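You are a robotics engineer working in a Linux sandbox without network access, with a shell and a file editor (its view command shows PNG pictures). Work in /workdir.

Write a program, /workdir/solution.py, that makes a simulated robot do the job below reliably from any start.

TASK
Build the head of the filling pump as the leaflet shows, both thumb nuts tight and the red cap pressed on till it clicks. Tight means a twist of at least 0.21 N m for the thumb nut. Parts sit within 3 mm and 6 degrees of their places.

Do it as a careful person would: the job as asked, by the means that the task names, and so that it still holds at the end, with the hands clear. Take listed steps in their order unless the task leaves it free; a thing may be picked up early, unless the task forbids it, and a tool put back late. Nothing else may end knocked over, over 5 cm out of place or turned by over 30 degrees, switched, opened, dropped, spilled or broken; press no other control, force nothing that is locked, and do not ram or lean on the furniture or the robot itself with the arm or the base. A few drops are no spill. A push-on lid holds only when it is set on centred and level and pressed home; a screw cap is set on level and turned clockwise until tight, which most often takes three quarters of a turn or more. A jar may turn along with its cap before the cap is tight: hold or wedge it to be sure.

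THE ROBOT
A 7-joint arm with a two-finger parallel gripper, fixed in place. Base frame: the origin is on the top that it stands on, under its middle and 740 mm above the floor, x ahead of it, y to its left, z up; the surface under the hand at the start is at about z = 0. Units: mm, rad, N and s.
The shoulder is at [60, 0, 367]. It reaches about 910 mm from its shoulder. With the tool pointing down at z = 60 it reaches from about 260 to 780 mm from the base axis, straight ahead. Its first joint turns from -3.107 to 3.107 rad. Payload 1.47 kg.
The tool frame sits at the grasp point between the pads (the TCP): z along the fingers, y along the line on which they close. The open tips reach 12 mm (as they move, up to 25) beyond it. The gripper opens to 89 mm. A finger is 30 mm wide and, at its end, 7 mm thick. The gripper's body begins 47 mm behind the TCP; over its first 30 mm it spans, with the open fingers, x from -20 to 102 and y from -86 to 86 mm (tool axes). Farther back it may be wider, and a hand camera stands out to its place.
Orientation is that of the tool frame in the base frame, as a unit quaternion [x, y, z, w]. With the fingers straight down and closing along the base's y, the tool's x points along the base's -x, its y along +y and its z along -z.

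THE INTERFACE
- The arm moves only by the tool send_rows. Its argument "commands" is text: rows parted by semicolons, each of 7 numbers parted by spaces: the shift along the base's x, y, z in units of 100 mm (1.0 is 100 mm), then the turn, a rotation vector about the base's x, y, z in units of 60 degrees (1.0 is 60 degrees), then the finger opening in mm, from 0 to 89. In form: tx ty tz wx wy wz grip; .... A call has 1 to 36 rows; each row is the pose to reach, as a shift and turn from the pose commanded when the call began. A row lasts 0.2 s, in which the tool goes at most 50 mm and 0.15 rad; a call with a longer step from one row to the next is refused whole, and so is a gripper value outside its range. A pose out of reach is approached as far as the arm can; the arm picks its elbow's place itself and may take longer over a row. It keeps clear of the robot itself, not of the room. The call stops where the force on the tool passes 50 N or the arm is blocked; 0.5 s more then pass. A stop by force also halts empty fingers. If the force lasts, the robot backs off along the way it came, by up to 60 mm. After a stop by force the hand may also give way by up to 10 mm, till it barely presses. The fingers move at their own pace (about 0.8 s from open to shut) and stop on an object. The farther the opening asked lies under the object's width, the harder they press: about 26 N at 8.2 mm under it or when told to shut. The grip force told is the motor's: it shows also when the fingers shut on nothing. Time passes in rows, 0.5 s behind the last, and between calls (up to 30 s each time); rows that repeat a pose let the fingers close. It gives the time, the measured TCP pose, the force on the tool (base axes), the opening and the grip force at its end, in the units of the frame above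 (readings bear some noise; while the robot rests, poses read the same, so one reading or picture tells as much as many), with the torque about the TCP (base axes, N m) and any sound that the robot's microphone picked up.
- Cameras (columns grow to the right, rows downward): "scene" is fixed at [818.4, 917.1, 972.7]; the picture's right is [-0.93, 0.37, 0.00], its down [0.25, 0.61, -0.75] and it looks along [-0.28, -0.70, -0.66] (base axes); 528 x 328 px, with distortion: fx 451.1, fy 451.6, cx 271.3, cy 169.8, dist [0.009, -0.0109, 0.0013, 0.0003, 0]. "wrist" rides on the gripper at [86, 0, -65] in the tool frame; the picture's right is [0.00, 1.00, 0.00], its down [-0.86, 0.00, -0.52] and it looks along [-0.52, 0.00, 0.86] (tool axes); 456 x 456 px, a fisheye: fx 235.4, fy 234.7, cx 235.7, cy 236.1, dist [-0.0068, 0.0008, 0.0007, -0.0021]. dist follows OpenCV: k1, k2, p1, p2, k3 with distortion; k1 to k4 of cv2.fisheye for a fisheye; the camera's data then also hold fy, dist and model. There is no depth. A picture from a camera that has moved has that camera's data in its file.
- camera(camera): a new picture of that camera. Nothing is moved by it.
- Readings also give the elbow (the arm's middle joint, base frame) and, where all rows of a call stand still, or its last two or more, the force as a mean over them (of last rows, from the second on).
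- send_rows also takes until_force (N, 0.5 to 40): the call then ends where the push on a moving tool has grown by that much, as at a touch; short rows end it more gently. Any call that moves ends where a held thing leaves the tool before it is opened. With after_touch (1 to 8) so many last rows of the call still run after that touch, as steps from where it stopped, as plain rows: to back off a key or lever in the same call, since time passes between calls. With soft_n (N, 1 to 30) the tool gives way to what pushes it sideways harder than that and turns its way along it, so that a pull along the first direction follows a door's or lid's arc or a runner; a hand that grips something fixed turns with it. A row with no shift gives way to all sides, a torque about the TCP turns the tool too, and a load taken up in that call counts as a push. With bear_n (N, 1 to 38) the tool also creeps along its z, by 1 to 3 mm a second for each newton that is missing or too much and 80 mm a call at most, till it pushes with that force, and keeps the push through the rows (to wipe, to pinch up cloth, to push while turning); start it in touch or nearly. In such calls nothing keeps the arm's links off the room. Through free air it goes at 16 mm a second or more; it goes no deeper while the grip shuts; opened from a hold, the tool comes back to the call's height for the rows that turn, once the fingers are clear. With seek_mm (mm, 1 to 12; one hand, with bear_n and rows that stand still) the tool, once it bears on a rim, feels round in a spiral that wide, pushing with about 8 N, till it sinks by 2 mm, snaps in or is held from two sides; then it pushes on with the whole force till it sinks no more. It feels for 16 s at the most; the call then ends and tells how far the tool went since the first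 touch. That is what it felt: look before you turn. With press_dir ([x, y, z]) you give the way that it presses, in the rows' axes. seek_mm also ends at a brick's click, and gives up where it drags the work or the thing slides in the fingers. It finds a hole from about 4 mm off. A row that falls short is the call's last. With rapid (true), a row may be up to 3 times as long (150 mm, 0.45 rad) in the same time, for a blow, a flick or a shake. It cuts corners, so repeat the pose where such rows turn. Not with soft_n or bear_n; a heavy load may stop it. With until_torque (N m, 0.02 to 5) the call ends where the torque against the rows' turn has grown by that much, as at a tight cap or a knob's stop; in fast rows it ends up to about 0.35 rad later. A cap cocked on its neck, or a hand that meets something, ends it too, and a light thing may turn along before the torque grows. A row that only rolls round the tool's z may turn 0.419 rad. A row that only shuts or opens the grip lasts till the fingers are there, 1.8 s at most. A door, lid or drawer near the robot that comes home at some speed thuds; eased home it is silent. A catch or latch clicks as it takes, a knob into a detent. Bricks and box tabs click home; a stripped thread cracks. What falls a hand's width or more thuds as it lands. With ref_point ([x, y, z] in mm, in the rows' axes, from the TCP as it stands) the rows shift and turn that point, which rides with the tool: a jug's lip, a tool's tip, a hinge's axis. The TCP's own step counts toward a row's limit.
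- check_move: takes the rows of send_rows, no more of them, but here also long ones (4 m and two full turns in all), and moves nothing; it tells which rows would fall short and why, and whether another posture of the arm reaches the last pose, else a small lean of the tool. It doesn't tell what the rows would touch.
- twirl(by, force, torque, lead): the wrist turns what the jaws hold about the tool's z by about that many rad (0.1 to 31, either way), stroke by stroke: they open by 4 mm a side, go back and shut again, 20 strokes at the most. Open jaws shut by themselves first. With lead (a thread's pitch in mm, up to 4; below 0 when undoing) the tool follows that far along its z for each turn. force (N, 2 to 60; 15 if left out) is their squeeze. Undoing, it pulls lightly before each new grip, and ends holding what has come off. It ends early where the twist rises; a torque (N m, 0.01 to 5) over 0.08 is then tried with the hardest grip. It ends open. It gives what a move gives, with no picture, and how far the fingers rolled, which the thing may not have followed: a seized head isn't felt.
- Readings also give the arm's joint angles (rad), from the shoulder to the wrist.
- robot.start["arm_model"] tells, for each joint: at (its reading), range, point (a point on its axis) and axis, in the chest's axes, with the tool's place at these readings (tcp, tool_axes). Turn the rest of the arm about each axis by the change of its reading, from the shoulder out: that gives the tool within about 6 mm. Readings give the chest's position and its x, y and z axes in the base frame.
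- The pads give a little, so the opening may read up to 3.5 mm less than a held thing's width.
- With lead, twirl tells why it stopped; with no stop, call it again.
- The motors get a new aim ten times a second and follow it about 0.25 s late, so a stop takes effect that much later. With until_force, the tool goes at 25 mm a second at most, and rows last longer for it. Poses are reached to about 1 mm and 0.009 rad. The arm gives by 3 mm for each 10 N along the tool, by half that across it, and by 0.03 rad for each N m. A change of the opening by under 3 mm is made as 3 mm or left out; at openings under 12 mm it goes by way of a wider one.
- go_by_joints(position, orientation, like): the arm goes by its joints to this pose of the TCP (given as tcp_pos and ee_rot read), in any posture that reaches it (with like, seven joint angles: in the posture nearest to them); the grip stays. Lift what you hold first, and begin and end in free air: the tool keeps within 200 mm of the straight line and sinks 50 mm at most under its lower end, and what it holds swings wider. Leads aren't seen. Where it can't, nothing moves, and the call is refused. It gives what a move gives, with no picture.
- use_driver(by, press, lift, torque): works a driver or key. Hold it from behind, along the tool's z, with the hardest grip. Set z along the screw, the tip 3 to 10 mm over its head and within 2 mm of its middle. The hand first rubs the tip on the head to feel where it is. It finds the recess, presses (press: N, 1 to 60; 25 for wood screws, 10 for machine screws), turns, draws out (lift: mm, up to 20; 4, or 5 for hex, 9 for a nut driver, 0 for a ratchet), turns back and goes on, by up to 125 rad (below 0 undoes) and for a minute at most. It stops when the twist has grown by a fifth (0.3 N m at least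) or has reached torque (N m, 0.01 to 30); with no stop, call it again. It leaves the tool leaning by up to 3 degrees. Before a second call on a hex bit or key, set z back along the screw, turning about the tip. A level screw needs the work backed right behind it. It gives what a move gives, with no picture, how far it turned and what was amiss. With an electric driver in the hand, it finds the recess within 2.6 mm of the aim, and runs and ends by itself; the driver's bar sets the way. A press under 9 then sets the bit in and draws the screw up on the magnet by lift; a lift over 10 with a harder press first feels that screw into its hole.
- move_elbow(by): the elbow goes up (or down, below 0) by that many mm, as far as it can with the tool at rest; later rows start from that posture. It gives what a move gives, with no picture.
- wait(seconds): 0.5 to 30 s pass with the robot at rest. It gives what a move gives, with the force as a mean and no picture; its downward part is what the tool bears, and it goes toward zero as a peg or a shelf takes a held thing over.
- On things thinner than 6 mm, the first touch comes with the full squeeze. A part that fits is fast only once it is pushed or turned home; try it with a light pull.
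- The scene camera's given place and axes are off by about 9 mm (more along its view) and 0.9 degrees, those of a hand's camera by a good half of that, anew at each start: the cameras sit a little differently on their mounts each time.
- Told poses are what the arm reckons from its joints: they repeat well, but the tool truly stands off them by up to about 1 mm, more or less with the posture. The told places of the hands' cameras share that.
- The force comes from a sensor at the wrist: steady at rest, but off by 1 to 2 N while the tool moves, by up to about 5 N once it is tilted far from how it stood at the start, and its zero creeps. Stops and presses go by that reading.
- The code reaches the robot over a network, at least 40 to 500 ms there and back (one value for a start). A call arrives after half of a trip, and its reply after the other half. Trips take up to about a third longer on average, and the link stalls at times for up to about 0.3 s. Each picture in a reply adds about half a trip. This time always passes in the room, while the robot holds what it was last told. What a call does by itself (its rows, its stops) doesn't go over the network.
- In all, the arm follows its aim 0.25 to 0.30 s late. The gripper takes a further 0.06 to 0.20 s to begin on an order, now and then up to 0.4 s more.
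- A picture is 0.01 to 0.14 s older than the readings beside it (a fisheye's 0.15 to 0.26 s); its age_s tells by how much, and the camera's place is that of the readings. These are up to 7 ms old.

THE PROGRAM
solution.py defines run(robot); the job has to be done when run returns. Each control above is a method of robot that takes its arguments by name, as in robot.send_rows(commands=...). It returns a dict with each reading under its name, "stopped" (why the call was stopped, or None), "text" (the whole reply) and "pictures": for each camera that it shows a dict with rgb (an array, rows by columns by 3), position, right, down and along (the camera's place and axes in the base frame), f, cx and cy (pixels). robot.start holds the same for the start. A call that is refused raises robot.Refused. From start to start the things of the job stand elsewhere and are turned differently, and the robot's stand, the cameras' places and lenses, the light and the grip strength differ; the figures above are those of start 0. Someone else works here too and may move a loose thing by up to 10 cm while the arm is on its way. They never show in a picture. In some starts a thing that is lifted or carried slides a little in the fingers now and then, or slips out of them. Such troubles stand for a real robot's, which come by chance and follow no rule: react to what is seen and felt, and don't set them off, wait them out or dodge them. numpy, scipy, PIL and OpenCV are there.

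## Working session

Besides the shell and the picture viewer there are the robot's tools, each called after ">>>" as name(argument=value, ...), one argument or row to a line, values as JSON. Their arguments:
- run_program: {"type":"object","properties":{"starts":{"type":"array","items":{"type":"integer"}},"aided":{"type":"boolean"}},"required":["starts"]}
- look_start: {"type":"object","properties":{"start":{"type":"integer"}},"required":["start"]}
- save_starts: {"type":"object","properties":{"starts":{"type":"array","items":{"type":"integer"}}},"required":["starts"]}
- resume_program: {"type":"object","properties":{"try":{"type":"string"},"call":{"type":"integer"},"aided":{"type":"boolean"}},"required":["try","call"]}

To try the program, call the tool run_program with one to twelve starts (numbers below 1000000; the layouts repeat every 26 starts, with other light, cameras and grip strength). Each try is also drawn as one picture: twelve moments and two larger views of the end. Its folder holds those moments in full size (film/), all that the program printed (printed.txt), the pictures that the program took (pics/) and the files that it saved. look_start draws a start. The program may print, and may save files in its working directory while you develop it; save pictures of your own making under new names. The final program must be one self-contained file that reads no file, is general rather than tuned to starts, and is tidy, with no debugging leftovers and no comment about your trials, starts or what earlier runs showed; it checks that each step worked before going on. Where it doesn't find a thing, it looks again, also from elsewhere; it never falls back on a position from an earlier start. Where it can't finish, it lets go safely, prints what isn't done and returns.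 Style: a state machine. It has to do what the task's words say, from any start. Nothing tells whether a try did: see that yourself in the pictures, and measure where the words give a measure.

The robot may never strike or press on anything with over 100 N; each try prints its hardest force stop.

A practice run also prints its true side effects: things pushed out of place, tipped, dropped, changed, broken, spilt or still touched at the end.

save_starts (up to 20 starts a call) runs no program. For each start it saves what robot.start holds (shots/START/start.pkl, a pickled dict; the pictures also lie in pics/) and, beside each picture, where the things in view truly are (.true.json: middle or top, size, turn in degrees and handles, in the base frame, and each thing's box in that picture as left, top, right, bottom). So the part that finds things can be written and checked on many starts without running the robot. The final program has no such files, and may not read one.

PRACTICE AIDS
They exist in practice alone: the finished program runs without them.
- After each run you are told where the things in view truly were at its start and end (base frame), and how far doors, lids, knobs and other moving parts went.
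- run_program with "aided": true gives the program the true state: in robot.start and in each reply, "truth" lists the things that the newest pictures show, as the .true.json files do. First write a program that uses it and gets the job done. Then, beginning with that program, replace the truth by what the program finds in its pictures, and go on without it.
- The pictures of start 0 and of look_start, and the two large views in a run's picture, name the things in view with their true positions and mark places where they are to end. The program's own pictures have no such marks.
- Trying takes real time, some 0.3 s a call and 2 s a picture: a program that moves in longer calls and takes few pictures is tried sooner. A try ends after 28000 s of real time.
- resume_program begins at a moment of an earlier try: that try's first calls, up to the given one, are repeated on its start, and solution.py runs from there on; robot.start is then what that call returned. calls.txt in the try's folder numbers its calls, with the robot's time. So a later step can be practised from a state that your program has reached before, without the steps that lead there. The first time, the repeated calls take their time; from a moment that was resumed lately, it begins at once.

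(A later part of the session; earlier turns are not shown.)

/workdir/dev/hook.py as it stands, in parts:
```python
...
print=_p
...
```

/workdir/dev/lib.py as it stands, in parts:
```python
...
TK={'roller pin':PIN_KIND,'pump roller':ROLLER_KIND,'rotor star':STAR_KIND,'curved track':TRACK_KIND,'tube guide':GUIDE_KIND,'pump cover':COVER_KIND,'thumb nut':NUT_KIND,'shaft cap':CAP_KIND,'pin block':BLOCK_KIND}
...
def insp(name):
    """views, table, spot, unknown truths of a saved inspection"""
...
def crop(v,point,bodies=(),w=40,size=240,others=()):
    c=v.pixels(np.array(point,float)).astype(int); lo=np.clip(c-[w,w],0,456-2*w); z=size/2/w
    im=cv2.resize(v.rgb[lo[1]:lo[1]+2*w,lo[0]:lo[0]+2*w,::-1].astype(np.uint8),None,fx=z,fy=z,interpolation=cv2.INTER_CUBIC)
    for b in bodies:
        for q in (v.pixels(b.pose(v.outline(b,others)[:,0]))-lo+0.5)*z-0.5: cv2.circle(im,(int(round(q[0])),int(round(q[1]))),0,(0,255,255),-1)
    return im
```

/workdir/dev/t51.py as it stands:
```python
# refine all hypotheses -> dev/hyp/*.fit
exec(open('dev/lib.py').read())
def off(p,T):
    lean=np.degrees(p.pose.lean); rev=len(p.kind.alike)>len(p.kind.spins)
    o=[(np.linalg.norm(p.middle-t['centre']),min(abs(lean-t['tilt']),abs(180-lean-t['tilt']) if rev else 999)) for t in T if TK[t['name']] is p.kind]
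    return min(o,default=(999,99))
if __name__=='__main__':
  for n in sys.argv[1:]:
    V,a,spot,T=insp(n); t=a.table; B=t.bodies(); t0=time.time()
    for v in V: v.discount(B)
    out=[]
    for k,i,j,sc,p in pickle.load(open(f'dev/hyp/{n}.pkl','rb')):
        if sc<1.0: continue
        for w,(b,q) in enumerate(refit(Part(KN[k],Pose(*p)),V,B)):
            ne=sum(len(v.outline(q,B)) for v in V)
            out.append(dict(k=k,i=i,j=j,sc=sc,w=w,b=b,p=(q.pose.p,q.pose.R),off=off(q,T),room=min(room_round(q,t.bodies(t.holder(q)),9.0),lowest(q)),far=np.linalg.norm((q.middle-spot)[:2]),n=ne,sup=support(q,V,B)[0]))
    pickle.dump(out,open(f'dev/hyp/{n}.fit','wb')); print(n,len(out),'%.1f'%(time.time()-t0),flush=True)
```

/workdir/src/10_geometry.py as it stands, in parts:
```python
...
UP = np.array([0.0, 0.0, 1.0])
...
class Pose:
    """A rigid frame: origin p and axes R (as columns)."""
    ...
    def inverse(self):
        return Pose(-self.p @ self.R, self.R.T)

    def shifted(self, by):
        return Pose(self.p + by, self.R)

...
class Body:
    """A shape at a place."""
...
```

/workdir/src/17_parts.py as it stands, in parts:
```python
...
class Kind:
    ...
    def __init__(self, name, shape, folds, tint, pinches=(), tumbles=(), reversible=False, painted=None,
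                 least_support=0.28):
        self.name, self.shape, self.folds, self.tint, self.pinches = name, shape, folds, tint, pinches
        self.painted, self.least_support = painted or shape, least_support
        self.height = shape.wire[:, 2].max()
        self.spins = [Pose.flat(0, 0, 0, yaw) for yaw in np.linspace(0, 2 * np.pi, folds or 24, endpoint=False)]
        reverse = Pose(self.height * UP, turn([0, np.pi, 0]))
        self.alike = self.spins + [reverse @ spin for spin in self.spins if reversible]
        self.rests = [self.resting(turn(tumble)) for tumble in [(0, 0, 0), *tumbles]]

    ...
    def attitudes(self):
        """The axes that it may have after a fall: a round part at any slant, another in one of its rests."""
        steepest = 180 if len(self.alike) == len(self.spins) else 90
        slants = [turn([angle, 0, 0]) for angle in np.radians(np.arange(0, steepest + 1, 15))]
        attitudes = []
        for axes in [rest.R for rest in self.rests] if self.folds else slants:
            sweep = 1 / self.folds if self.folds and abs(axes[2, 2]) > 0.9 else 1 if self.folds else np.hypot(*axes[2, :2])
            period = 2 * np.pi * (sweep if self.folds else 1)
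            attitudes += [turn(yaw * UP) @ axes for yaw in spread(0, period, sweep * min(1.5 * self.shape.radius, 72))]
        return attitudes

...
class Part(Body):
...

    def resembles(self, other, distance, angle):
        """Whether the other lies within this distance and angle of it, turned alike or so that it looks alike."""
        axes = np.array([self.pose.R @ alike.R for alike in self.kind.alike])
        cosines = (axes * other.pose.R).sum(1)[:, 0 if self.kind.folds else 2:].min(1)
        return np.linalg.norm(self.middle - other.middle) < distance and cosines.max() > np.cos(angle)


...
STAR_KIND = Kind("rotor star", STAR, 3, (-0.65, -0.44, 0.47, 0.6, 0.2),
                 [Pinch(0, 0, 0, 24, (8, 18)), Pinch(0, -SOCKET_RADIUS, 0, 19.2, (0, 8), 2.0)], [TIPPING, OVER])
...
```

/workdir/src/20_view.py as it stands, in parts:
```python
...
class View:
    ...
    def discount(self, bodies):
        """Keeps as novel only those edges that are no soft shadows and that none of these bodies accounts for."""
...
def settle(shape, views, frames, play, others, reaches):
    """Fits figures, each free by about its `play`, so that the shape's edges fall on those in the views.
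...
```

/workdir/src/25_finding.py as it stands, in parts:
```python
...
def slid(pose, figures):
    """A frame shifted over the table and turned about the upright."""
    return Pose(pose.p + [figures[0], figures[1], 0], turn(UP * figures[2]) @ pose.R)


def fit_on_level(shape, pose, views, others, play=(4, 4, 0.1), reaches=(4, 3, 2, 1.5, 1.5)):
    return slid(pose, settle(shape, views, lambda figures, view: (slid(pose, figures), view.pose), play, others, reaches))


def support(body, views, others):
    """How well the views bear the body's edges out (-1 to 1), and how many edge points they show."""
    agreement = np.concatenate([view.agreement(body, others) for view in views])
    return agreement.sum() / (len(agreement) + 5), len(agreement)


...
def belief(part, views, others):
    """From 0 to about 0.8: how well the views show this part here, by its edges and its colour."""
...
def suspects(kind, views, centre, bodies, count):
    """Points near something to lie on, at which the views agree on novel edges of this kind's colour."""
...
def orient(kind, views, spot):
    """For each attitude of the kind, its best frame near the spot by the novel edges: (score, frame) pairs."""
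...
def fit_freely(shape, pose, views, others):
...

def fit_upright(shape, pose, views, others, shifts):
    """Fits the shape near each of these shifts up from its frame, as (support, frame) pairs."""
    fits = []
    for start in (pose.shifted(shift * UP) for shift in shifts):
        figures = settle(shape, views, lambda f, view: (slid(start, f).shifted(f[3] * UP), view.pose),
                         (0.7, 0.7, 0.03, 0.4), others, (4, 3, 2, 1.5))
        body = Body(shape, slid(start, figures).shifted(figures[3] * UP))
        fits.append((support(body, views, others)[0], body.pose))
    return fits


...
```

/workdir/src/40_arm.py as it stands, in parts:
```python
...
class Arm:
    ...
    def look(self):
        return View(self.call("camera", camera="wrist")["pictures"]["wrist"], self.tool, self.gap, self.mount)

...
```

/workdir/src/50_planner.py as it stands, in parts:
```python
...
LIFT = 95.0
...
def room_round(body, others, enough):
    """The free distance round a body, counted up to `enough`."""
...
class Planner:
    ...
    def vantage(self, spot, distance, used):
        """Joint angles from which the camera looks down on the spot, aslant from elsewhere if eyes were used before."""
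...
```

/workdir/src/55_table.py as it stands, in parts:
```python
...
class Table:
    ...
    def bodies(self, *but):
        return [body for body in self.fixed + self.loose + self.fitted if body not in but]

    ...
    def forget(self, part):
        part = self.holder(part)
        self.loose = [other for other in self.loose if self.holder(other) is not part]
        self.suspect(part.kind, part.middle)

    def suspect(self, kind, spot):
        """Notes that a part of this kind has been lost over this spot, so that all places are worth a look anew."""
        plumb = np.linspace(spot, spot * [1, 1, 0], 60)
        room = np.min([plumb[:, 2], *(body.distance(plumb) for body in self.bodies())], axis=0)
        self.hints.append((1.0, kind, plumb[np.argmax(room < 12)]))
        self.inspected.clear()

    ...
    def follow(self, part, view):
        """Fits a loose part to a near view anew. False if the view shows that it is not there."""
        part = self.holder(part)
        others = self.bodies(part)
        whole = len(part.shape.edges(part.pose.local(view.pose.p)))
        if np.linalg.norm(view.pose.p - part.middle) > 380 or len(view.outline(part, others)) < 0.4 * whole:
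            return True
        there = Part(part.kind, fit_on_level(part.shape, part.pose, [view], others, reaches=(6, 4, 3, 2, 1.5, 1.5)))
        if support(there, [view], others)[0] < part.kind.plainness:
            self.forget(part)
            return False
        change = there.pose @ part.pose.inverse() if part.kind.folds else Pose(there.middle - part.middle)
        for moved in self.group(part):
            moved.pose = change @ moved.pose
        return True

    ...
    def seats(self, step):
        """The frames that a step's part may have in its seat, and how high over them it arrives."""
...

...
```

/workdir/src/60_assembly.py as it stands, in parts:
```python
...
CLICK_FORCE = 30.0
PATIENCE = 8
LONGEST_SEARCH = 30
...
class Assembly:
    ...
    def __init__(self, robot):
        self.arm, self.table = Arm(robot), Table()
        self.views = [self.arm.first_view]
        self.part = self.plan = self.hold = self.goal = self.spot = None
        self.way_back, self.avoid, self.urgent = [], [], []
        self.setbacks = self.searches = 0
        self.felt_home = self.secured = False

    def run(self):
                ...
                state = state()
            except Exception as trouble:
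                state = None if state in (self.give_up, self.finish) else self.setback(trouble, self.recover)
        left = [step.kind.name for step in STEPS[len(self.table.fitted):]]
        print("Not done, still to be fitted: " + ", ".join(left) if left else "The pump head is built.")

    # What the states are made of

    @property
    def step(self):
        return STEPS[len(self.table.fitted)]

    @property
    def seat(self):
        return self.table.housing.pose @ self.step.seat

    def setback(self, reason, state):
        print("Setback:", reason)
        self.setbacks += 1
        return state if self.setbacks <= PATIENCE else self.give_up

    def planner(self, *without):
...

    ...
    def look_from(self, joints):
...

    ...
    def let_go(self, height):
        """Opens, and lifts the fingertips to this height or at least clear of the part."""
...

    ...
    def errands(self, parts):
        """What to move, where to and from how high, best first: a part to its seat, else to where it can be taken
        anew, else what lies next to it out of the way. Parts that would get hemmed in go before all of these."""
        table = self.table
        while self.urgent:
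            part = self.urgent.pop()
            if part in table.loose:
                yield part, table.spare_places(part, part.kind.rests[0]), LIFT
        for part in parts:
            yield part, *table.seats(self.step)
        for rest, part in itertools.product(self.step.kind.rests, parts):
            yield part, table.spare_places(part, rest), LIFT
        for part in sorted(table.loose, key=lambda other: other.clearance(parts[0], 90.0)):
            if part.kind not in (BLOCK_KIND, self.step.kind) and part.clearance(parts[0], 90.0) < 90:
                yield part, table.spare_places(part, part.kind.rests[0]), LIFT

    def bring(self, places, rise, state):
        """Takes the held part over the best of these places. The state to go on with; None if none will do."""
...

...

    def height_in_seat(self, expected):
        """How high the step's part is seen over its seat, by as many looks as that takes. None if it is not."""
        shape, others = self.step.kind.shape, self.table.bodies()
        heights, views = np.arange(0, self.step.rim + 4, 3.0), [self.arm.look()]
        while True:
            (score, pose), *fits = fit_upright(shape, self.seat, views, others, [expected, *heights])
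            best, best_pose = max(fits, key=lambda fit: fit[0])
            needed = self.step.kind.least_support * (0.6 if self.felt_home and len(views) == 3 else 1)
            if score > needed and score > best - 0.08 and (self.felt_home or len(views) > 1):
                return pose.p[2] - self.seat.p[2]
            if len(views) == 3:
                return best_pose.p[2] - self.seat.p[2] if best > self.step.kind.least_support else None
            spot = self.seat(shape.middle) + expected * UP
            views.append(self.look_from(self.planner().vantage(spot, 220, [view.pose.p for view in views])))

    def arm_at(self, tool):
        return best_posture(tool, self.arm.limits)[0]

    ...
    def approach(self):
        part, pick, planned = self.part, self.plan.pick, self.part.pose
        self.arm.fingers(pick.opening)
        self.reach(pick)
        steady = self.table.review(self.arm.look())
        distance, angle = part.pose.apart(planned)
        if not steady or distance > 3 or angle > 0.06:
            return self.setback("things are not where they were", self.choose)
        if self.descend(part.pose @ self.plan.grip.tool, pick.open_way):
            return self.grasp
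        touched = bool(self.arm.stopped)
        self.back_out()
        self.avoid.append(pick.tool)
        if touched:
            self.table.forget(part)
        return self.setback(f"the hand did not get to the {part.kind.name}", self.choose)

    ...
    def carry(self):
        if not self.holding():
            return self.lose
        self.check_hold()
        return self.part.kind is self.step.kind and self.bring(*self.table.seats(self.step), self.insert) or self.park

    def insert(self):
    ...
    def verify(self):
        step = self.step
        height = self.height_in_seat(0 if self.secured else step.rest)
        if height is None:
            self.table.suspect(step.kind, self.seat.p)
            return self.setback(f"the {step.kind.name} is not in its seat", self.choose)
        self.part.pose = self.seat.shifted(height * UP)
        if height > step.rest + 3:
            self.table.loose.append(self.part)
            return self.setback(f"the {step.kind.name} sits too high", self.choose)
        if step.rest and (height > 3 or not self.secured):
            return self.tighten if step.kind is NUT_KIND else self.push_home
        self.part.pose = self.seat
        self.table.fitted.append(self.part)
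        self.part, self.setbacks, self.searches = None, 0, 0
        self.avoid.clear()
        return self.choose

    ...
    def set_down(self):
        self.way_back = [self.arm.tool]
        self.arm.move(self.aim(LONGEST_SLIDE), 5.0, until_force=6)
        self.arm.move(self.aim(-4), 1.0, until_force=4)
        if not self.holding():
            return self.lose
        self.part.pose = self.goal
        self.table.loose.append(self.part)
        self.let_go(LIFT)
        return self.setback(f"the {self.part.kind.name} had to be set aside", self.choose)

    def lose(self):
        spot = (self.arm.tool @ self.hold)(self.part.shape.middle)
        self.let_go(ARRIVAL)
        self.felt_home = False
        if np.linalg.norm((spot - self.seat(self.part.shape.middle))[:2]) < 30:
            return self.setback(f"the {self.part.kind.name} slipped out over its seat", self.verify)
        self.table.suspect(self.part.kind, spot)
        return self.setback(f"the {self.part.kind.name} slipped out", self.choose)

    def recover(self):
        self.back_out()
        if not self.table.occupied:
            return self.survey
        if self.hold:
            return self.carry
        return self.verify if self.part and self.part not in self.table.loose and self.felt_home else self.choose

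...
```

```bash
cd /workdir && grep -h "hold rotor star" runs/01[67]_*/trace.txt | cut -c10-150 | awk '{print}' | head -70
```

```text
   hold rotor star d [0.63 0.92 -0.02] [-0.0 -0.0 0.1] s 0.77 ('true-est', '[-10.1 -6.7 -0.2]', 'tilt', 0)
   hold rotor star d [0.28 -0.21 -0.23] [-0.0 0.0 0.1] s 0.69 ('true-est', '[-9.7 -6.4 -0.7]', 'tilt', 0)
   hold rotor star d [0.27 0.70 0.26] [-0.0 0.0 0.1] s 0.66 ('true-est', '[-8.4 -6.1 -4.5]', 'tilt', 0)
   hold rotor star d [0.34 0.00 0.20] [-0.0 0.0 0.0] s 0.54 ('true-est', '[-9.2 -5.8 -3.7]', 'tilt', 0)
   hold rotor star d [-0.36 1.53 -0.43] [-0.0 0.0 0.3] s 0.74 ('true-est', '[1.1 -0.6 0.3]', 'tilt', 0)
   hold rotor star d [0.85 0.44 0.34] [0.0 0.0 -2.2] s 0.37 ('true-est', '[0.8 -0.6 0.1]', 'tilt', 0)
   hold rotor star d [0.34 -0.29 0.10] [0.0 -0.0 -1.2] s 0.23 ('true-est', '[0.5 -0.4 -0.2]', 'tilt', 0)
   hold rotor star d [-0.85 0.27 -0.36] [0.0 -0.0 1.5] s 0.18 ('true-est', '[-0.2 0.4 -0.4]', 'tilt', 0)
   hold rotor star d [-0.44 -0.17 -0.20] [-0.0 0.0 0.5] s 0.21 ('true-est', '[-0.1 0.3 -0.4]', 'tilt', 0)
   hold rotor star d [-0.09 0.10 -0.06] [0.0 0.0 -0.6] s 0.14 ('true-est', '[-0.0 0.3 -0.3]', 'tilt', 0)
   hold rotor star d [-0.49 -0.22 -0.27] [0.0 -0.0 0.5] s 0.20 ('true-est', '[0.4 0.9 -0.7]', 'tilt', 0)
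   hold rotor star d [-0.23 -0.04 -0.09] [0.0 -0.0 -1.5] s 0.25 ('true-est', '[0.8 1.3 -0.2]', 'tilt', 4)
   hold rotor star d [-0.37 0.41 -0.10] [-0.0 -0.0 1.0] s 0.15 ('true-est', '[1.2 0.7 -0.7]', 'tilt', 0)
   hold rotor star d [-0.08 -0.24 -0.03] [-0.0 0.0 0.2] s 0.15 ('true-est', '[0.5 0.8 -0.8]', 'tilt', 0)
   hold rotor star d [0.01 -0.41 0.05] [0.0 -0.0 -1.8] s 0.18 ('true-est', '[0.8 0.8 -0.9]', 'tilt', 0)
   hold rotor star d [-0.14 -0.12 -0.07] [0.0 0.0 -0.5] s 0.24 ('true-est', '[0.8 1.2 -1.0]', 'tilt', 2)
   hold rotor star d [0.35 -0.02 0.08] [-0.0 0.0 0.2] s 0.15 ('true-est', '[0.6 0.9 -0.8]', 'tilt', 0)
   hold rotor star d [0.31 0.40 -0.13] [0.0 0.0 -0.1] s 0.75 ('true-est', '[-9.1 4.6 -0.4]', 'tilt', 0)
   hold rotor star d [1.21 -0.21 0.24] [0.0 0.0 -0.2] s 0.66 ('true-est', '[-9.8 4.6 -0.6]', 'tilt', 0)
   hold rotor star d [0.12 -0.51 0.02] [0.1 0.0 -0.2] s 0.74 ('true-est', '[9.3 7.1 5.7]', 'tilt', 0)
   hold rotor star d [0.44 0.95 0.47] [0.0 0.0 -0.0] s 0.63 ('true-est', '[8.0 6.5 5.1]', 'tilt', 0)
   hold rotor star d [0.13 0.45 0.03] [0.0 -0.0 -0.3] s 0.72 ('true-est', '[-8.7 -6.3 -0.4]', 'tilt', 0)
   hold rotor star d [0.47 0.20 0.07] [0.0 -0.0 -0.1] s 0.64 ('true-est', '[-10.1 -6.5 -0.1]', 'tilt', 0)
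   hold rotor star d [0.18 0.91 0.17] [-0.0 0.0 0.2] s 0.70 ('true-est', '[-10.3 5.3 -0.1]', 'tilt', 0)
   hold rotor star d [-0.16 -0.36 -0.15] [0.0 -0.0 -0.1] s 0.65 ('true-est', '[-10.4 5.9 0.0]', 'tilt', 0)
   hold rotor star d [-0.43 0.52 -0.07] [-0.0 -0.0 0.3] s 0.72 ('true-est', '[-9.0 -5.7 -0.4]', 'tilt', 0)
   hold rotor star d [0.40 0.06 0.13] [-0.0 0.0 -0.4] s 0.63 ('true-est', '[-9.8 -5.5 0.5]', 'tilt', 0)
   hold rotor star d [0.37 0.67 0.35] [0.0 -0.0 0.1] s 0.71 ('true-est', '[0.3 -1.1 -0.1]', 'tilt', 0)
   hold rotor star d [-0.35 0.28 -0.11] [-0.0 -0.0 0.2] s 0.60 ('true-est', '[1.0 -0.9 0.2]', 'tilt', 0)
   hold rotor star d [0.22 0.37 -0.09] [0.0 0.0 -0.2] s 0.74 ('true-est', '[1.1 0.5 0.6]', 'tilt', 1)
   hold rotor star d [1.05 -0.51 -0.02] [0.0 0.0 -0.2] s 0.69 ('true-est', '[0.9 -0.0 -0.4]', 'tilt', 0)
   hold rotor star d [-0.82 0.05 -0.61] [-0.0 0.0 -0.1] s 0.67 ('true-est', '[10.5 -5.2 0.3]', 'tilt', 0)
   hold rotor star d [0.77 0.00 0.08] [-0.0 0.0 -0.1] s 0.65 ('true-est', '[9.9 -5.5 0.4]', 'tilt', 0)
   hold rotor star d [-0.14 -0.17 -0.23] [-0.0 0.0 0.2] s 0.71 ('true-est', '[-8.9 -6.2 -0.2]', 'tilt', 0)
   hold rotor star d [0.21 0.43 0.05] [-0.0 -0.0 0.1] s 0.62 ('true-est', '[-9.0 -6.0 0.3]', 'tilt', 0)
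   hold rotor star d [0.43 -0.04 0.21] [-0.0 0.0 0.1] s 0.73 ('true-est', '[-8.7 -5.3 -3.2]', 'tilt', 0)
   hold rotor star d [0.64 -0.26 0.39] [-0.0 0.0 0.0] s 0.60 ('true-est', '[-9.5 -5.8 -3.0]', 'tilt', 0)
   hold rotor star d [-0.41 -0.51 -0.40] [-0.0 0.0 -0.3] s 0.77 ('true-est', '[2.1 0.2 -0.6]', 'tilt', 0)
   hold rotor star d [-1.64 -0.45 -0.42] [-0.0 0.0 0.0] s 0.71 ('true-est', '[1.2 0.3 -0.5]', 'tilt', 0)
   hold rotor star d [-0.71 -0.07 -0.11] [-0.0 0.0 0.0] s 0.64 ('true-est', '[1.5 0.4 -0.3]', 'tilt', 0)
   hold rotor star d [0.38 0.30 0.12] [0.0 0.0 0.1] s 0.70 ('true-est', '[-9.3 5.6 -0.3]', 'tilt', 0)
   hold rotor star d [0.17 -0.73 0.07] [0.0 -0.0 -0.1] s 0.56 ('true-est', '[-8.7 6.1 -0.9]', 'tilt', 0)
   hold rotor star d [0.18 -0.39 0.46] [-0.0 0.0 0.0] s 0.80 ('true-est', '[8.8 5.7 5.3]', 'tilt', 0)
   hold rotor star d [0.28 -1.39 0.10] [-0.0 -0.0 -0.5] s 0.73 ('true-est', '[-0.0 1.3 -0.2]', 'tilt', 0)
   hold rotor star d [0.81 -0.46 0.22] [0.0 0.0 0.1] s 0.64 ('true-est', '[-0.4 1.4 -0.0]', 'tilt', 0)
   hold rotor star d [0.20 -1.11 0.28] [-0.0 -0.0 -0.3] s 0.65 ('true-est', '[-8.3 -5.3 -0.4]', 'tilt', 0)
   hold rotor star d [-0.12 0.51 -0.03] [0.0 -0.0 0.4] s 0.61 ('true-est', '[-8.3 -5.7 -1.0]', 'tilt', 0)
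   hold rotor star d [-0.01 -0.43 -0.23] [0.0 -0.0 -0.3] s 0.75 ('true-est', '[-9.1 5.7 -0.2]', 'tilt', 0)
   hold rotor star d [-0.03 0.76 -0.13] [-0.0 0.0 0.2] s 0.68 ('true-est', '[-9.5 5.1 -0.2]', 'tilt', 0)
   hold rotor star d [0.38 -0.05 -0.03] [-0.0 -0.0 -0.6] s 0.73 ('true-est', '[-10.0 4.6 -0.0]', 'tilt', 1)
   hold rotor star d [-0.21 -0.01 -0.18] [0.0 0.0 0.1] s 0.72 ('true-est', '[-9.6 5.0 0.0]', 'tilt', 1)
   hold rotor star d [-0.13 -0.28 -0.13] [0.0 -0.0 -0.3] s 0.71 ('true-est', '[-9.1 5.6 0.4]', 'tilt', 0)
   hold rotor star d [0.37 0.25 -0.04] [-0.0 0.0 0.3] s 0.74 ('true-est', '[-9.5 5.5 0.2]', 'tilt', 1)
   hold rotor star d [-0.18 -0.00 -0.13] [0.0 -0.0 -0.2] s 0.72 ('true-est', '[-9.5 5.2 0.2]', 'tilt', 1)
   hold rotor star d [0.09 -0.31 0.00] [-0.0 -0.0 -0.1] s 0.66 ('true-est', '[-10.0 5.8 -0.1]', 'tilt', 4)
   hold rotor star d [0.02 0.19 0.05] [-0.0 -0.0 -0.0] s 0.70 ('true-est', '[-0.4 0.9 -0.1]', 'tilt', 0)
   hold rotor star d [-0.11 0.89 -0.22] [-0.0 0.0 0.2] s 0.74 ('true-est', '[1.7 -0.0 0.0]', 'tilt', 0)
   hold rotor star d [-0.03 0.29 -0.10] [0.0 0.0 -0.2] s 0.65 ('true-est', '[0.8 -1.0 -0.2]', 'tilt', 1)
```

```bash
cd /workdir && grep -n "does not go in\|too high\|not in its seat\|nowhere" runs/01[67]_*/trace.txt | cut -c1-150
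```

```text
runs/016_start80/trace.txt:65: 59  143 Setback: the roller pin is not in its seat
runs/016_start81/trace.txt:234:284  483 Setback: the rotor star does not go in
runs/017_start104/trace.txt:61: 52  149 Setback: the roller pin is not in its seat
runs/017_start104/trace.txt:117:152  346 Setback: the roller pin does not go in
runs/017_start105/trace.txt:122:132  319 Setback: the roller is not in its seat
runs/017_start105/trace.txt:367:371  870 Setback: the tube guide is not in its seat
runs/017_start105/trace.txt:571:580 1576 The thumb nut is nowhere to be seen.
runs/017_start106/trace.txt:222:238  575 Setback: the rotor star sits too high
runs/017_start106/trace.txt:264:273  670 The rotor star is nowhere to be seen.
runs/017_start106/trace.txt:412:437 1339 Setback: the red cap is not in its seat
runs/017_start106/trace.txt:458:476 1444 Setback: the red cap is not in its seat
runs/017_start106/trace.txt:484:499 1508 The red cap is nowhere to be seen.
runs/017_start107/trace.txt:168:164  472 The roller pin is nowhere to be seen.
runs/017_start107/trace.txt:299:307  757 Setback: the curved track is not in its seat
runs/017_start107/trace.txt:333:342  865 The curved track is nowhere to be seen.
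runs/017_start107/trace.txt:522:554 1228 Setback: the cover does not go in
runs/017_start107/trace.txt:596:665 1372 Setback: the cover does not go in
runs/017_start107/trace.txt:686:786 1530 Setback: the cover does not go in
runs/017_start108/trace.txt:173:185  418 Setback: the roller pin is not in its seat
runs/017_start108/trace.txt:190:197  448 The roller pin is nowhere to be seen.
runs/017_start108/trace.txt:214:220  487 Setback: the roller is not in its seat
runs/017_start108/trace.txt:502:471 1185 Setback: the tube guide is not in its seat
runs/017_start109/trace.txt:96: 99  246 Setback: the roller pin is not in its seat
runs/017_start109/trace.txt:283:290  637 Setback: the rotor star is not in its seat
runs/017_start109/trace.txt:440:441  927 Setback: the thumb nut is not in its seat
runs/017_start109/trace.txt:531:565 1138 Setback: the thumb nut does not go in
runs/017_start109/trace.txt:594:656 1260 Setback: the thumb nut does not go in
runs/017_start110/trace.txt:323:317  690 The tube guide is nowhere to be seen.
runs/017_start110/trace.txt:486:526 1327 Setback: the red cap does not go in
runs/017_start110/trace.txt:488:526 1327 Setback: nowhere to put the red cap
runs/017_start110/trace.txt:494:527 1327 Setback: nowhere to put the red cap
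runs/017_start110/trace.txt:500:528 1327 Setback: nowhere to put the red cap
runs/017_start110/trace.txt:506:529 1327 Setback: nowhere to put the red cap
runs/017_start111/trace.txt:203:207  639 Setback: the roller is not in its seat
runs/017_start111/trace.txt:308:339  929 Setback: the roller does not go in
runs/017_start111/trace.txt:382:444 1112 Setback: the roller does not go in
runs/017_start112/trace.txt:121:145  331 Setback: the roller pin is not in its seat
runs/017_start112/trace.txt:186:245  512 Setback: the roller pin does not go in
runs/017_start112/trace.txt:257:296  591 Setback: the roller is not in its seat
runs/017_start112/trace.txt:440:482  990 Setback: the roller is not in its seat
runs/017_start112/trace.txt:457:496 1020 The roller is nowhere to be seen.
runs/017_start112/trace.txt:477:510 1053 The rotor star is nowhere to be seen.
runs/017_start112/trace.txt:491:514 1090 The curved track is nowhere to be seen.
runs/017_start112/trace.txt:505:518 1114 The tube guide is nowhere to be seen.
runs/017_start112/trace.txt:519:522 1150 The cover is nowhere to be seen.
runs/017_start112/trace.txt:536:526 1187 The thumb nut is nowhere to be seen.
runs/017_start112/trace.txt:547:530 1223 The thumb nut is nowhere to be seen.
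runs/017_start112/trace.txt:561:534 1260 The red cap is nowhere to be seen.
runs/017_start113/trace.txt:189:205  544 The roller pin is nowhere to be seen.
runs/017_start113/trace.txt:264:278  716 Setback: the roller is not in its seat
runs/017_start114/trace.txt:60: 58  142 Setback: the roller pin is not in its seat
runs/017_start114/trace.txt:185:167  508 The roller pin is nowhere to be seen.
runs/017_start114/trace.txt:434:420 1147 Setback: the thumb nut is not in its seat
runs/017_start115/trace.txt:89: 94  225 Setback: the roller pin is not in its seat
runs/017_start115/trace.txt:173:160  502 The roller pin is nowhere to be seen.
runs/017_start115/trace.txt:512:508 1417 The thumb nut is nowhere to be seen.
```

```bash
cd /workdir && sed -n 160,262p runs/016_start81/trace.txt | cut -c1-175 | grep -v "send_rows\|pic"; sed -n 205,226p runs/017_start106/trace.txt | cut -c1-170
```

```text
173  318    rotor star [242.7 685.6 9.0] cost 2.04 tilt 0 tips [-0.0 -11.5 10.0] w 24 ways 1 1 q [1.32 1.13 -0.01 0.86 0.01 1.15 -1.88]
177  326    follow rotor star True [0.0 1.3 -0.0] s 0.79
178  331 == grasp 6 tcp [239 687 35]
179  331    follow rotor star True [0.6 0.4 0.0] s 0.78
183  337 == carry 6 tcp [239 686 129]
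184  337    hold rotor star d [-0.36 1.53 -0.43] [-0.0 0.0 0.3] s 0.74 ('true-est', '[1.1 -0.6 0.3]', 'tilt', 0)
186  341 == insert 6 tcp [361 361 215]
188  343    hold rotor star d [0.85 0.44 0.34] [0.0 0.0 -2.2] s 0.37 ('true-est', '[0.8 -0.6 0.1]', 'tilt', 0)
196  353    hold rotor star d [0.34 -0.29 0.10] [0.0 -0.0 -1.2] s 0.23 ('true-est', '[0.5 -0.4 -0.2]', 'tilt', 0)
206  367    hold rotor star d [-0.85 0.27 -0.36] [0.0 -0.0 1.5] s 0.18 ('true-est', '[-0.2 0.4 -0.4]', 'tilt', 0)
214  379    hold rotor star d [-0.44 -0.17 -0.20] [-0.0 0.0 0.5] s 0.21 ('true-est', '[-0.1 0.3 -0.4]', 'tilt', 0)
222  391    hold rotor star d [-0.09 0.10 -0.06] [0.0 0.0 -0.6] s 0.14 ('true-est', '[-0.0 0.3 -0.3]', 'tilt', 0)
232  411    hold rotor star d [-0.49 -0.22 -0.27] [0.0 -0.0 0.5] s 0.20 ('true-est', '[0.4 0.9 -0.7]', 'tilt', 0)
240  421    hold rotor star d [-0.23 -0.04 -0.09] [0.0 -0.0 -1.5] s 0.25 ('true-est', '[0.8 1.3 -0.2]', 'tilt', 4)
248  432    hold rotor star d [-0.37 0.41 -0.10] [-0.0 -0.0 1.0] s 0.15 ('true-est', '[1.2 0.7 -0.7]', 'tilt', 0)
259  446    hold rotor star d [-0.08 -0.24 -0.03] [-0.0 0.0 0.2] s 0.15 ('true-est', '[0.5 0.8 -0.8]', 'tilt', 0)
267  458    hold rotor star d [0.01 -0.41 0.05] [0.0 -0.0 -1.8] s 0.18 ('true-est', '[0.8 0.8 -0.9]', 'tilt', 0)
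274  467    hold rotor star d [-0.14 -0.12 -0.07] [0.0 0.0 -0.5] s 0.24 ('true-est', '[0.8 1.2 -1.0]', 'tilt', 2)
282  478    hold rotor star d [0.35 -0.02 0.08] [-0.0 0.0 0.2] s 0.15 ('true-est', '[0.6 0.9 -0.8]', 'tilt', 0)
284  483 Setback: the rotor star does not go in
284  483    cpu 11
284  483 == park 6 tcp [360 361 215]
286  487 == set_down 6 tcp [201 512 129]
289  502 == lose 6 tcp [202 513 33]
291  508 Setback: the rotor star slipped out
291  508 == seek 6 tcp [202 513 205]
294  512    add rotor star [207 487 9] zaxis [-0.0 -0.0 -1.0] b 0.84
294  512 == choose 6 tcp [184 445 203]
294  512 Setback: no way to take the rotor star
294  512 == seek 6 tcp [184 445 203]
297  515    add rotor star [197 481 9] zaxis [0.0 0.0 1.0] b 0.88
297  515 == choose 6 tcp [190 426 203]
297  515 == approach 6 tcp [190 426 203]
297  515    rotor star [196.6 481.3 9.0] cost 2.04 tilt 0 tips [-0.0 -11.5 10.0] w 24 ways 1 1 q [1.27 0.41 0.04 2.13 -0.03 0.60 -1.76]
300  522    follow rotor star True [0.8 1.3 0.0] s 0.79
301  527 == grasp 6 tcp [193 483 35]
302  527    follow rotor star True [0.6 0.5 -0.0] s 0.77
304  531 == carry 6 tcp [193 482 129]
305  531    hold rotor star d [0.31 0.40 -0.13] [0.0 0.0 -0.1] s 0.75 ('true-est', '[-9.1 4.6 -0.4]', 'tilt', 0)
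307  535 == insert 6 tcp [361 360 214]
218  539 == grasp 6 tcp [710 67 35]
219  539   pic 49
219  539    follow rotor star True [-0.4 -0.3 0.0] s 0.69
223  547 == carry 6 tcp [709 67 129]
224  547   pic 50
224  547    hold rotor star d [-0.41 -0.51 -0.40] [-0.0 0.0 -0.3] s 0.77 ('true-est', '[2.1 0.2 -0.6]', 'tilt', 0)
226  552 == insert 6 tcp [368 -72 214]
227  553    DROP rotor star insert [357 -74 173]
231  560 == lose 6 tcp [369 -72 210]
233  564 Setback: the rotor star slipped out over its seat
233  564 == verify 6 tcp [368 -72 260]
234  564   pic 51
234  564    seat 1 [0.12 0.12 0.13 0.09 0.06 0.05 0.08 0.14] h 0.1
236  569   pic 52
236  569    seat 2 [0.12 0.12 0.10 0.08 0.09 0.11 0.12 0.15] h 0.1
238  575   pic 53
238  575    seat 3 [0.06 0.06 0.08 0.08 0.09 0.08 0.09 0.13] h 0.3
238  575 Setback: the rotor star sits too high
238  575 == choose 6 tcp [372 -143 243]
238  575 == approach 6 tcp [372 -143 243]
238  575    rotor star [363.1 -72.4 150.3] cost 2.00 tilt 0 tips [-0.0 -11.5 10.0] w 24 ways 1 1 q [-0.24 -0.47 0.01 2.65 0.00 0.96 -0.48]
241  585   pic 54
```

```bash
cd /workdir && python - <<'EOF'
p='src/25_finding.py'; s=open(p).read()
a=s.index('def fit_upright(')
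s=s[:a]+'''def fit_closely(kind, start, views, others):
    """The part fitted very near this frame, as (support, frame); a round part keeps its axes."""
    figures = settle(kind.shape, views, lambda f, view: (slid(start, f).shifted(f[3] * UP), view.pose),
                     (0.7, 0.7, 0.03 if kind.folds else 1e-4, 0.4), others, (4, 3, 2, 1.5))
    body = Body(kind.shape, slid(start, figures).shifted(figures[3] * UP))
    return support(body, views, others)[0], body.pose


def fit_in_hand(kind, hold, view, others):
    """The held part's frame in the tool's, allowing for its having slid down or, held by its hub, turned."""
    pose = view.tool @ hold
    steady = fit_closely(kind, pose, [view], others)
    twists = np.arange(-0.6, 0.61, 0.1) if kind is STAR_KIND and steady[0] < 0.5 else [0]
    best = max((fit_closely(kind, slid(pose, (0, 0, twist)).shifted(-slide * UP), [view], others)
                for twist in twists for slide in (0, *range(4, 17, 2))), key=lambda fit: fit[0])
    return view.tool.inverse() @ (best if best[0] > max(steady[0] + 0.08, 0.3) else steady)[1]
'''
open(p,'w').write(s)

p='src/55_table.py'; s=open(p).read()
s=s.replace('''        there = Part(part.kind, fit_on_level(part.shape, part.pose, [view], others, reaches=(6, 4, 3, 2, 1.5, 1.5)))
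''','''        play = (4, 4, 0.1 if part.kind.folds else 1e-4)
        there = Part(part.kind, fit_on_level(part.shape, part.pose, [view], others, play, (6, 4, 3, 2, 1.5, 1.5)))
''')
s=s.replace("change = there.pose @ part.pose.inverse() if part.kind.folds else Pose(there.middle - part.middle)","change = there.pose @ part.pose.inverse()")
open(p,'w').write(s)

p='src/17_parts.py'; s=open(p).read()
s=s.replace("        self.painted, self.least_support = painted or shape, least_support\n","        self.reversible, self.painted, self.least_support = reversible, painted or shape, least_support\n")
s=s.replace("steepest = 180 if len(self.alike) == len(self.spins) else 90","steepest = 90 if self.reversible else 180")
s=s.replace('''    def resembles(self''','''    @property
    def ready(self):
        """Whether it can go straight to its seat; else it must first be stood up and looked at anew."""
        return self.kind.reversible or self.pose.lean < 0.05

    def resembles(self''')
open(p,'w').write(s)

p='src/60_assembly.py'; s=open(p).read()
a=s.index('    def height_in_seat('); b=s.index('    def arm_at(')
s=s[:a]+'''    def height_in_seat(self, expected):
        """How high the step's part is seen over its seat, by as many looks as that takes. None if it is not."""
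        kind, others, views = self.step.kind, self.table.bodies(), [self.arm.look()]
        starts = [self.seat.shifted(height * UP) for height in (expected, *np.arange(0, self.step.rim + 4, 3.0))]
        while True:
            (score, pose), *fits = [fit_closely(kind, start, views, others) for start in starts]
            best, best_pose = max(fits, key=lambda fit: fit[0])
            if score > kind.least_support * (0.5 if len(views) == 3 else 1) and score > best - 0.08:
                return pose.p[2] - self.seat.p[2]
            if len(views) == 3:
                return best_pose.p[2] - self.seat.p[2] if best > kind.least_support else None
            spot = starts[0](kind.shape.middle)
            views.append(self.look_from(self.planner().vantage(spot, 200, [view.pose.p for view in views])))

'''+s[b:]
s=s.replace('''        for part in parts:
            yield part, *table.seats(self.step)
''','''        for part in parts:
            if part.ready:
                yield part, *table.seats(self.step)
''')
s=s.replace('''        return self.part.kind is self.step.kind and self.bring(*self.table.seats(self.step), self.insert) or self.park
''','''        due = self.part.kind is self.step.kind and self.part.ready
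        return due and self.bring(*self.table.seats(self.step), self.insert) or self.park
''')
s=s.replace('''        height = self.height_in_seat(0 if self.secured else step.rest)
        if height is None:
            self.table.suspect(step.kind, self.seat.p)
            return self.setback(f"the {step.kind.name} is not in its seat", self.choose)
        self.part.pose = self.seat.shifted(height * UP)
        if height > step.rest + 3:
            self.table.loose.append(self.part)
            return self.setback(f"the {step.kind.name} sits too high", self.choose)
''','''        height = self.height_in_seat(0 if self.secured else step.rest)
        if self.secured and (height is None or height > step.rest + 3):
            height = 0
        if height is None or height > step.rest + 3:
            self.felt_home = False
            self.table.suspect(step.kind, self.seat(step.kind.shape.middle) + (height or 0) * UP)
            return self.setback(f"the {step.kind.name} is not in its seat", self.choose)
        self.part.pose = self.seat.shifted(height * UP)
''')
s=s.replace('''        self.part.pose = self.goal
        self.table.loose.append(self.part)
        self.let_go(LIFT)
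''','''        self.let_go(LIFT)
        self.table.suspect(self.part.kind, self.goal(self.part.shape.middle))
''')
s=s.replace('''        self.felt_home = False
        if np.linalg.norm((spot - self.seat(self.part.shape.middle))[:2]) < 30:
            return self.setback(f"the {self.part.kind.name} slipped out over its seat", self.verify)
''','''        self.felt_home = False
''')
s=s.replace("return self.verify if self.part and self.part not in self.table.loose and self.felt_home else self.choose","return self.verify if self.felt_home else self.choose")
s=s.replace("        self.part, self.setbacks, self.searches = None, 0, 0\n","        self.felt_home, self.setbacks, self.searches = False, 0, 0\n")
s=s.replace("        self.felt_home = self.secured = False\n        self.way_back = [self.arm.tool @","        self.secured = False\n        self.way_back = [self.arm.tool @")
s=s.replace('''        if touched:
            self.table.forget(part)''','''        if touched:
            self.table.mistaken.append(part)
            self.table.forget(part)''')
s=s.replace("PATIENCE = 8","PATIENCE = 12")
open(p,'w').write(s)
EOF
cat > dev/t64.py <<'EOF'
exec(open('dev/t51.py').read().split("if __name__")[0])
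n,kn=sys.argv[1],sys.argv[2]; V,a,spot,T=insp(n); t=a.table; B=t.bodies(); kind=TK[kn]
x=[x for x in T if x['name']==kn][0]; c=np.array(x['centre'],float); print(x)
for v in V: v.discount(B)
print([s.round() for s in suspects(kind,V,c,B,4)])
F=orient(kind,V,c+(2,2,2))
for s,p in F[:6]:
    q=Part(kind,fit_freely(kind.shape,p,V,B)); print('%.1f'%s,'d%.0f/%.0f'%off(q,T),'b%.2f sup %.2f'%(belief(q,V,B),support(q,V,B)[0]),'room %.1f'%room_round(q,B,9))
q=Part(kind,F[0][1]); w=int(sys.argv[3])
cv2.imwrite('v/a.png',np.vstack([np.hstack([crop(v,c,[],w,400) for v in V]),np.hstack([crop(v,c,[q],w,400,B) for v in V])]))
EOF
OMP_NUM_THREADS=1 python dev/t64.py 106_056 'rotor star' 60
```

```text
{'name': 'rotor star', 'centre': [363.0, -72.0, 117.0], 'size': [64.0, 58.0, 18.0], 'yaw': 105.0, 'tilt': 0, 'foot_top_z': [108.0, 126.0]}
[array([358., -82., 118.]), array([353., -62.,  90.]), array([363., -92.,  83.]), array([378., -57., 111.])]
-1.0 d1/0 b0.09 sup 0.70 room -0.3
-1.4 d1/0 b0.09 sup 0.70 room -0.3
-2.1 d18/65 b-0.00 sup 0.05 room -3.2
-2.2 d2/1 b0.03 sup 0.18 room -3.7
-2.3 d1/0 b0.09 sup 0.70 room -0.3
-2.3 d15/65 b0.02 sup 0.08 room -4.6
```

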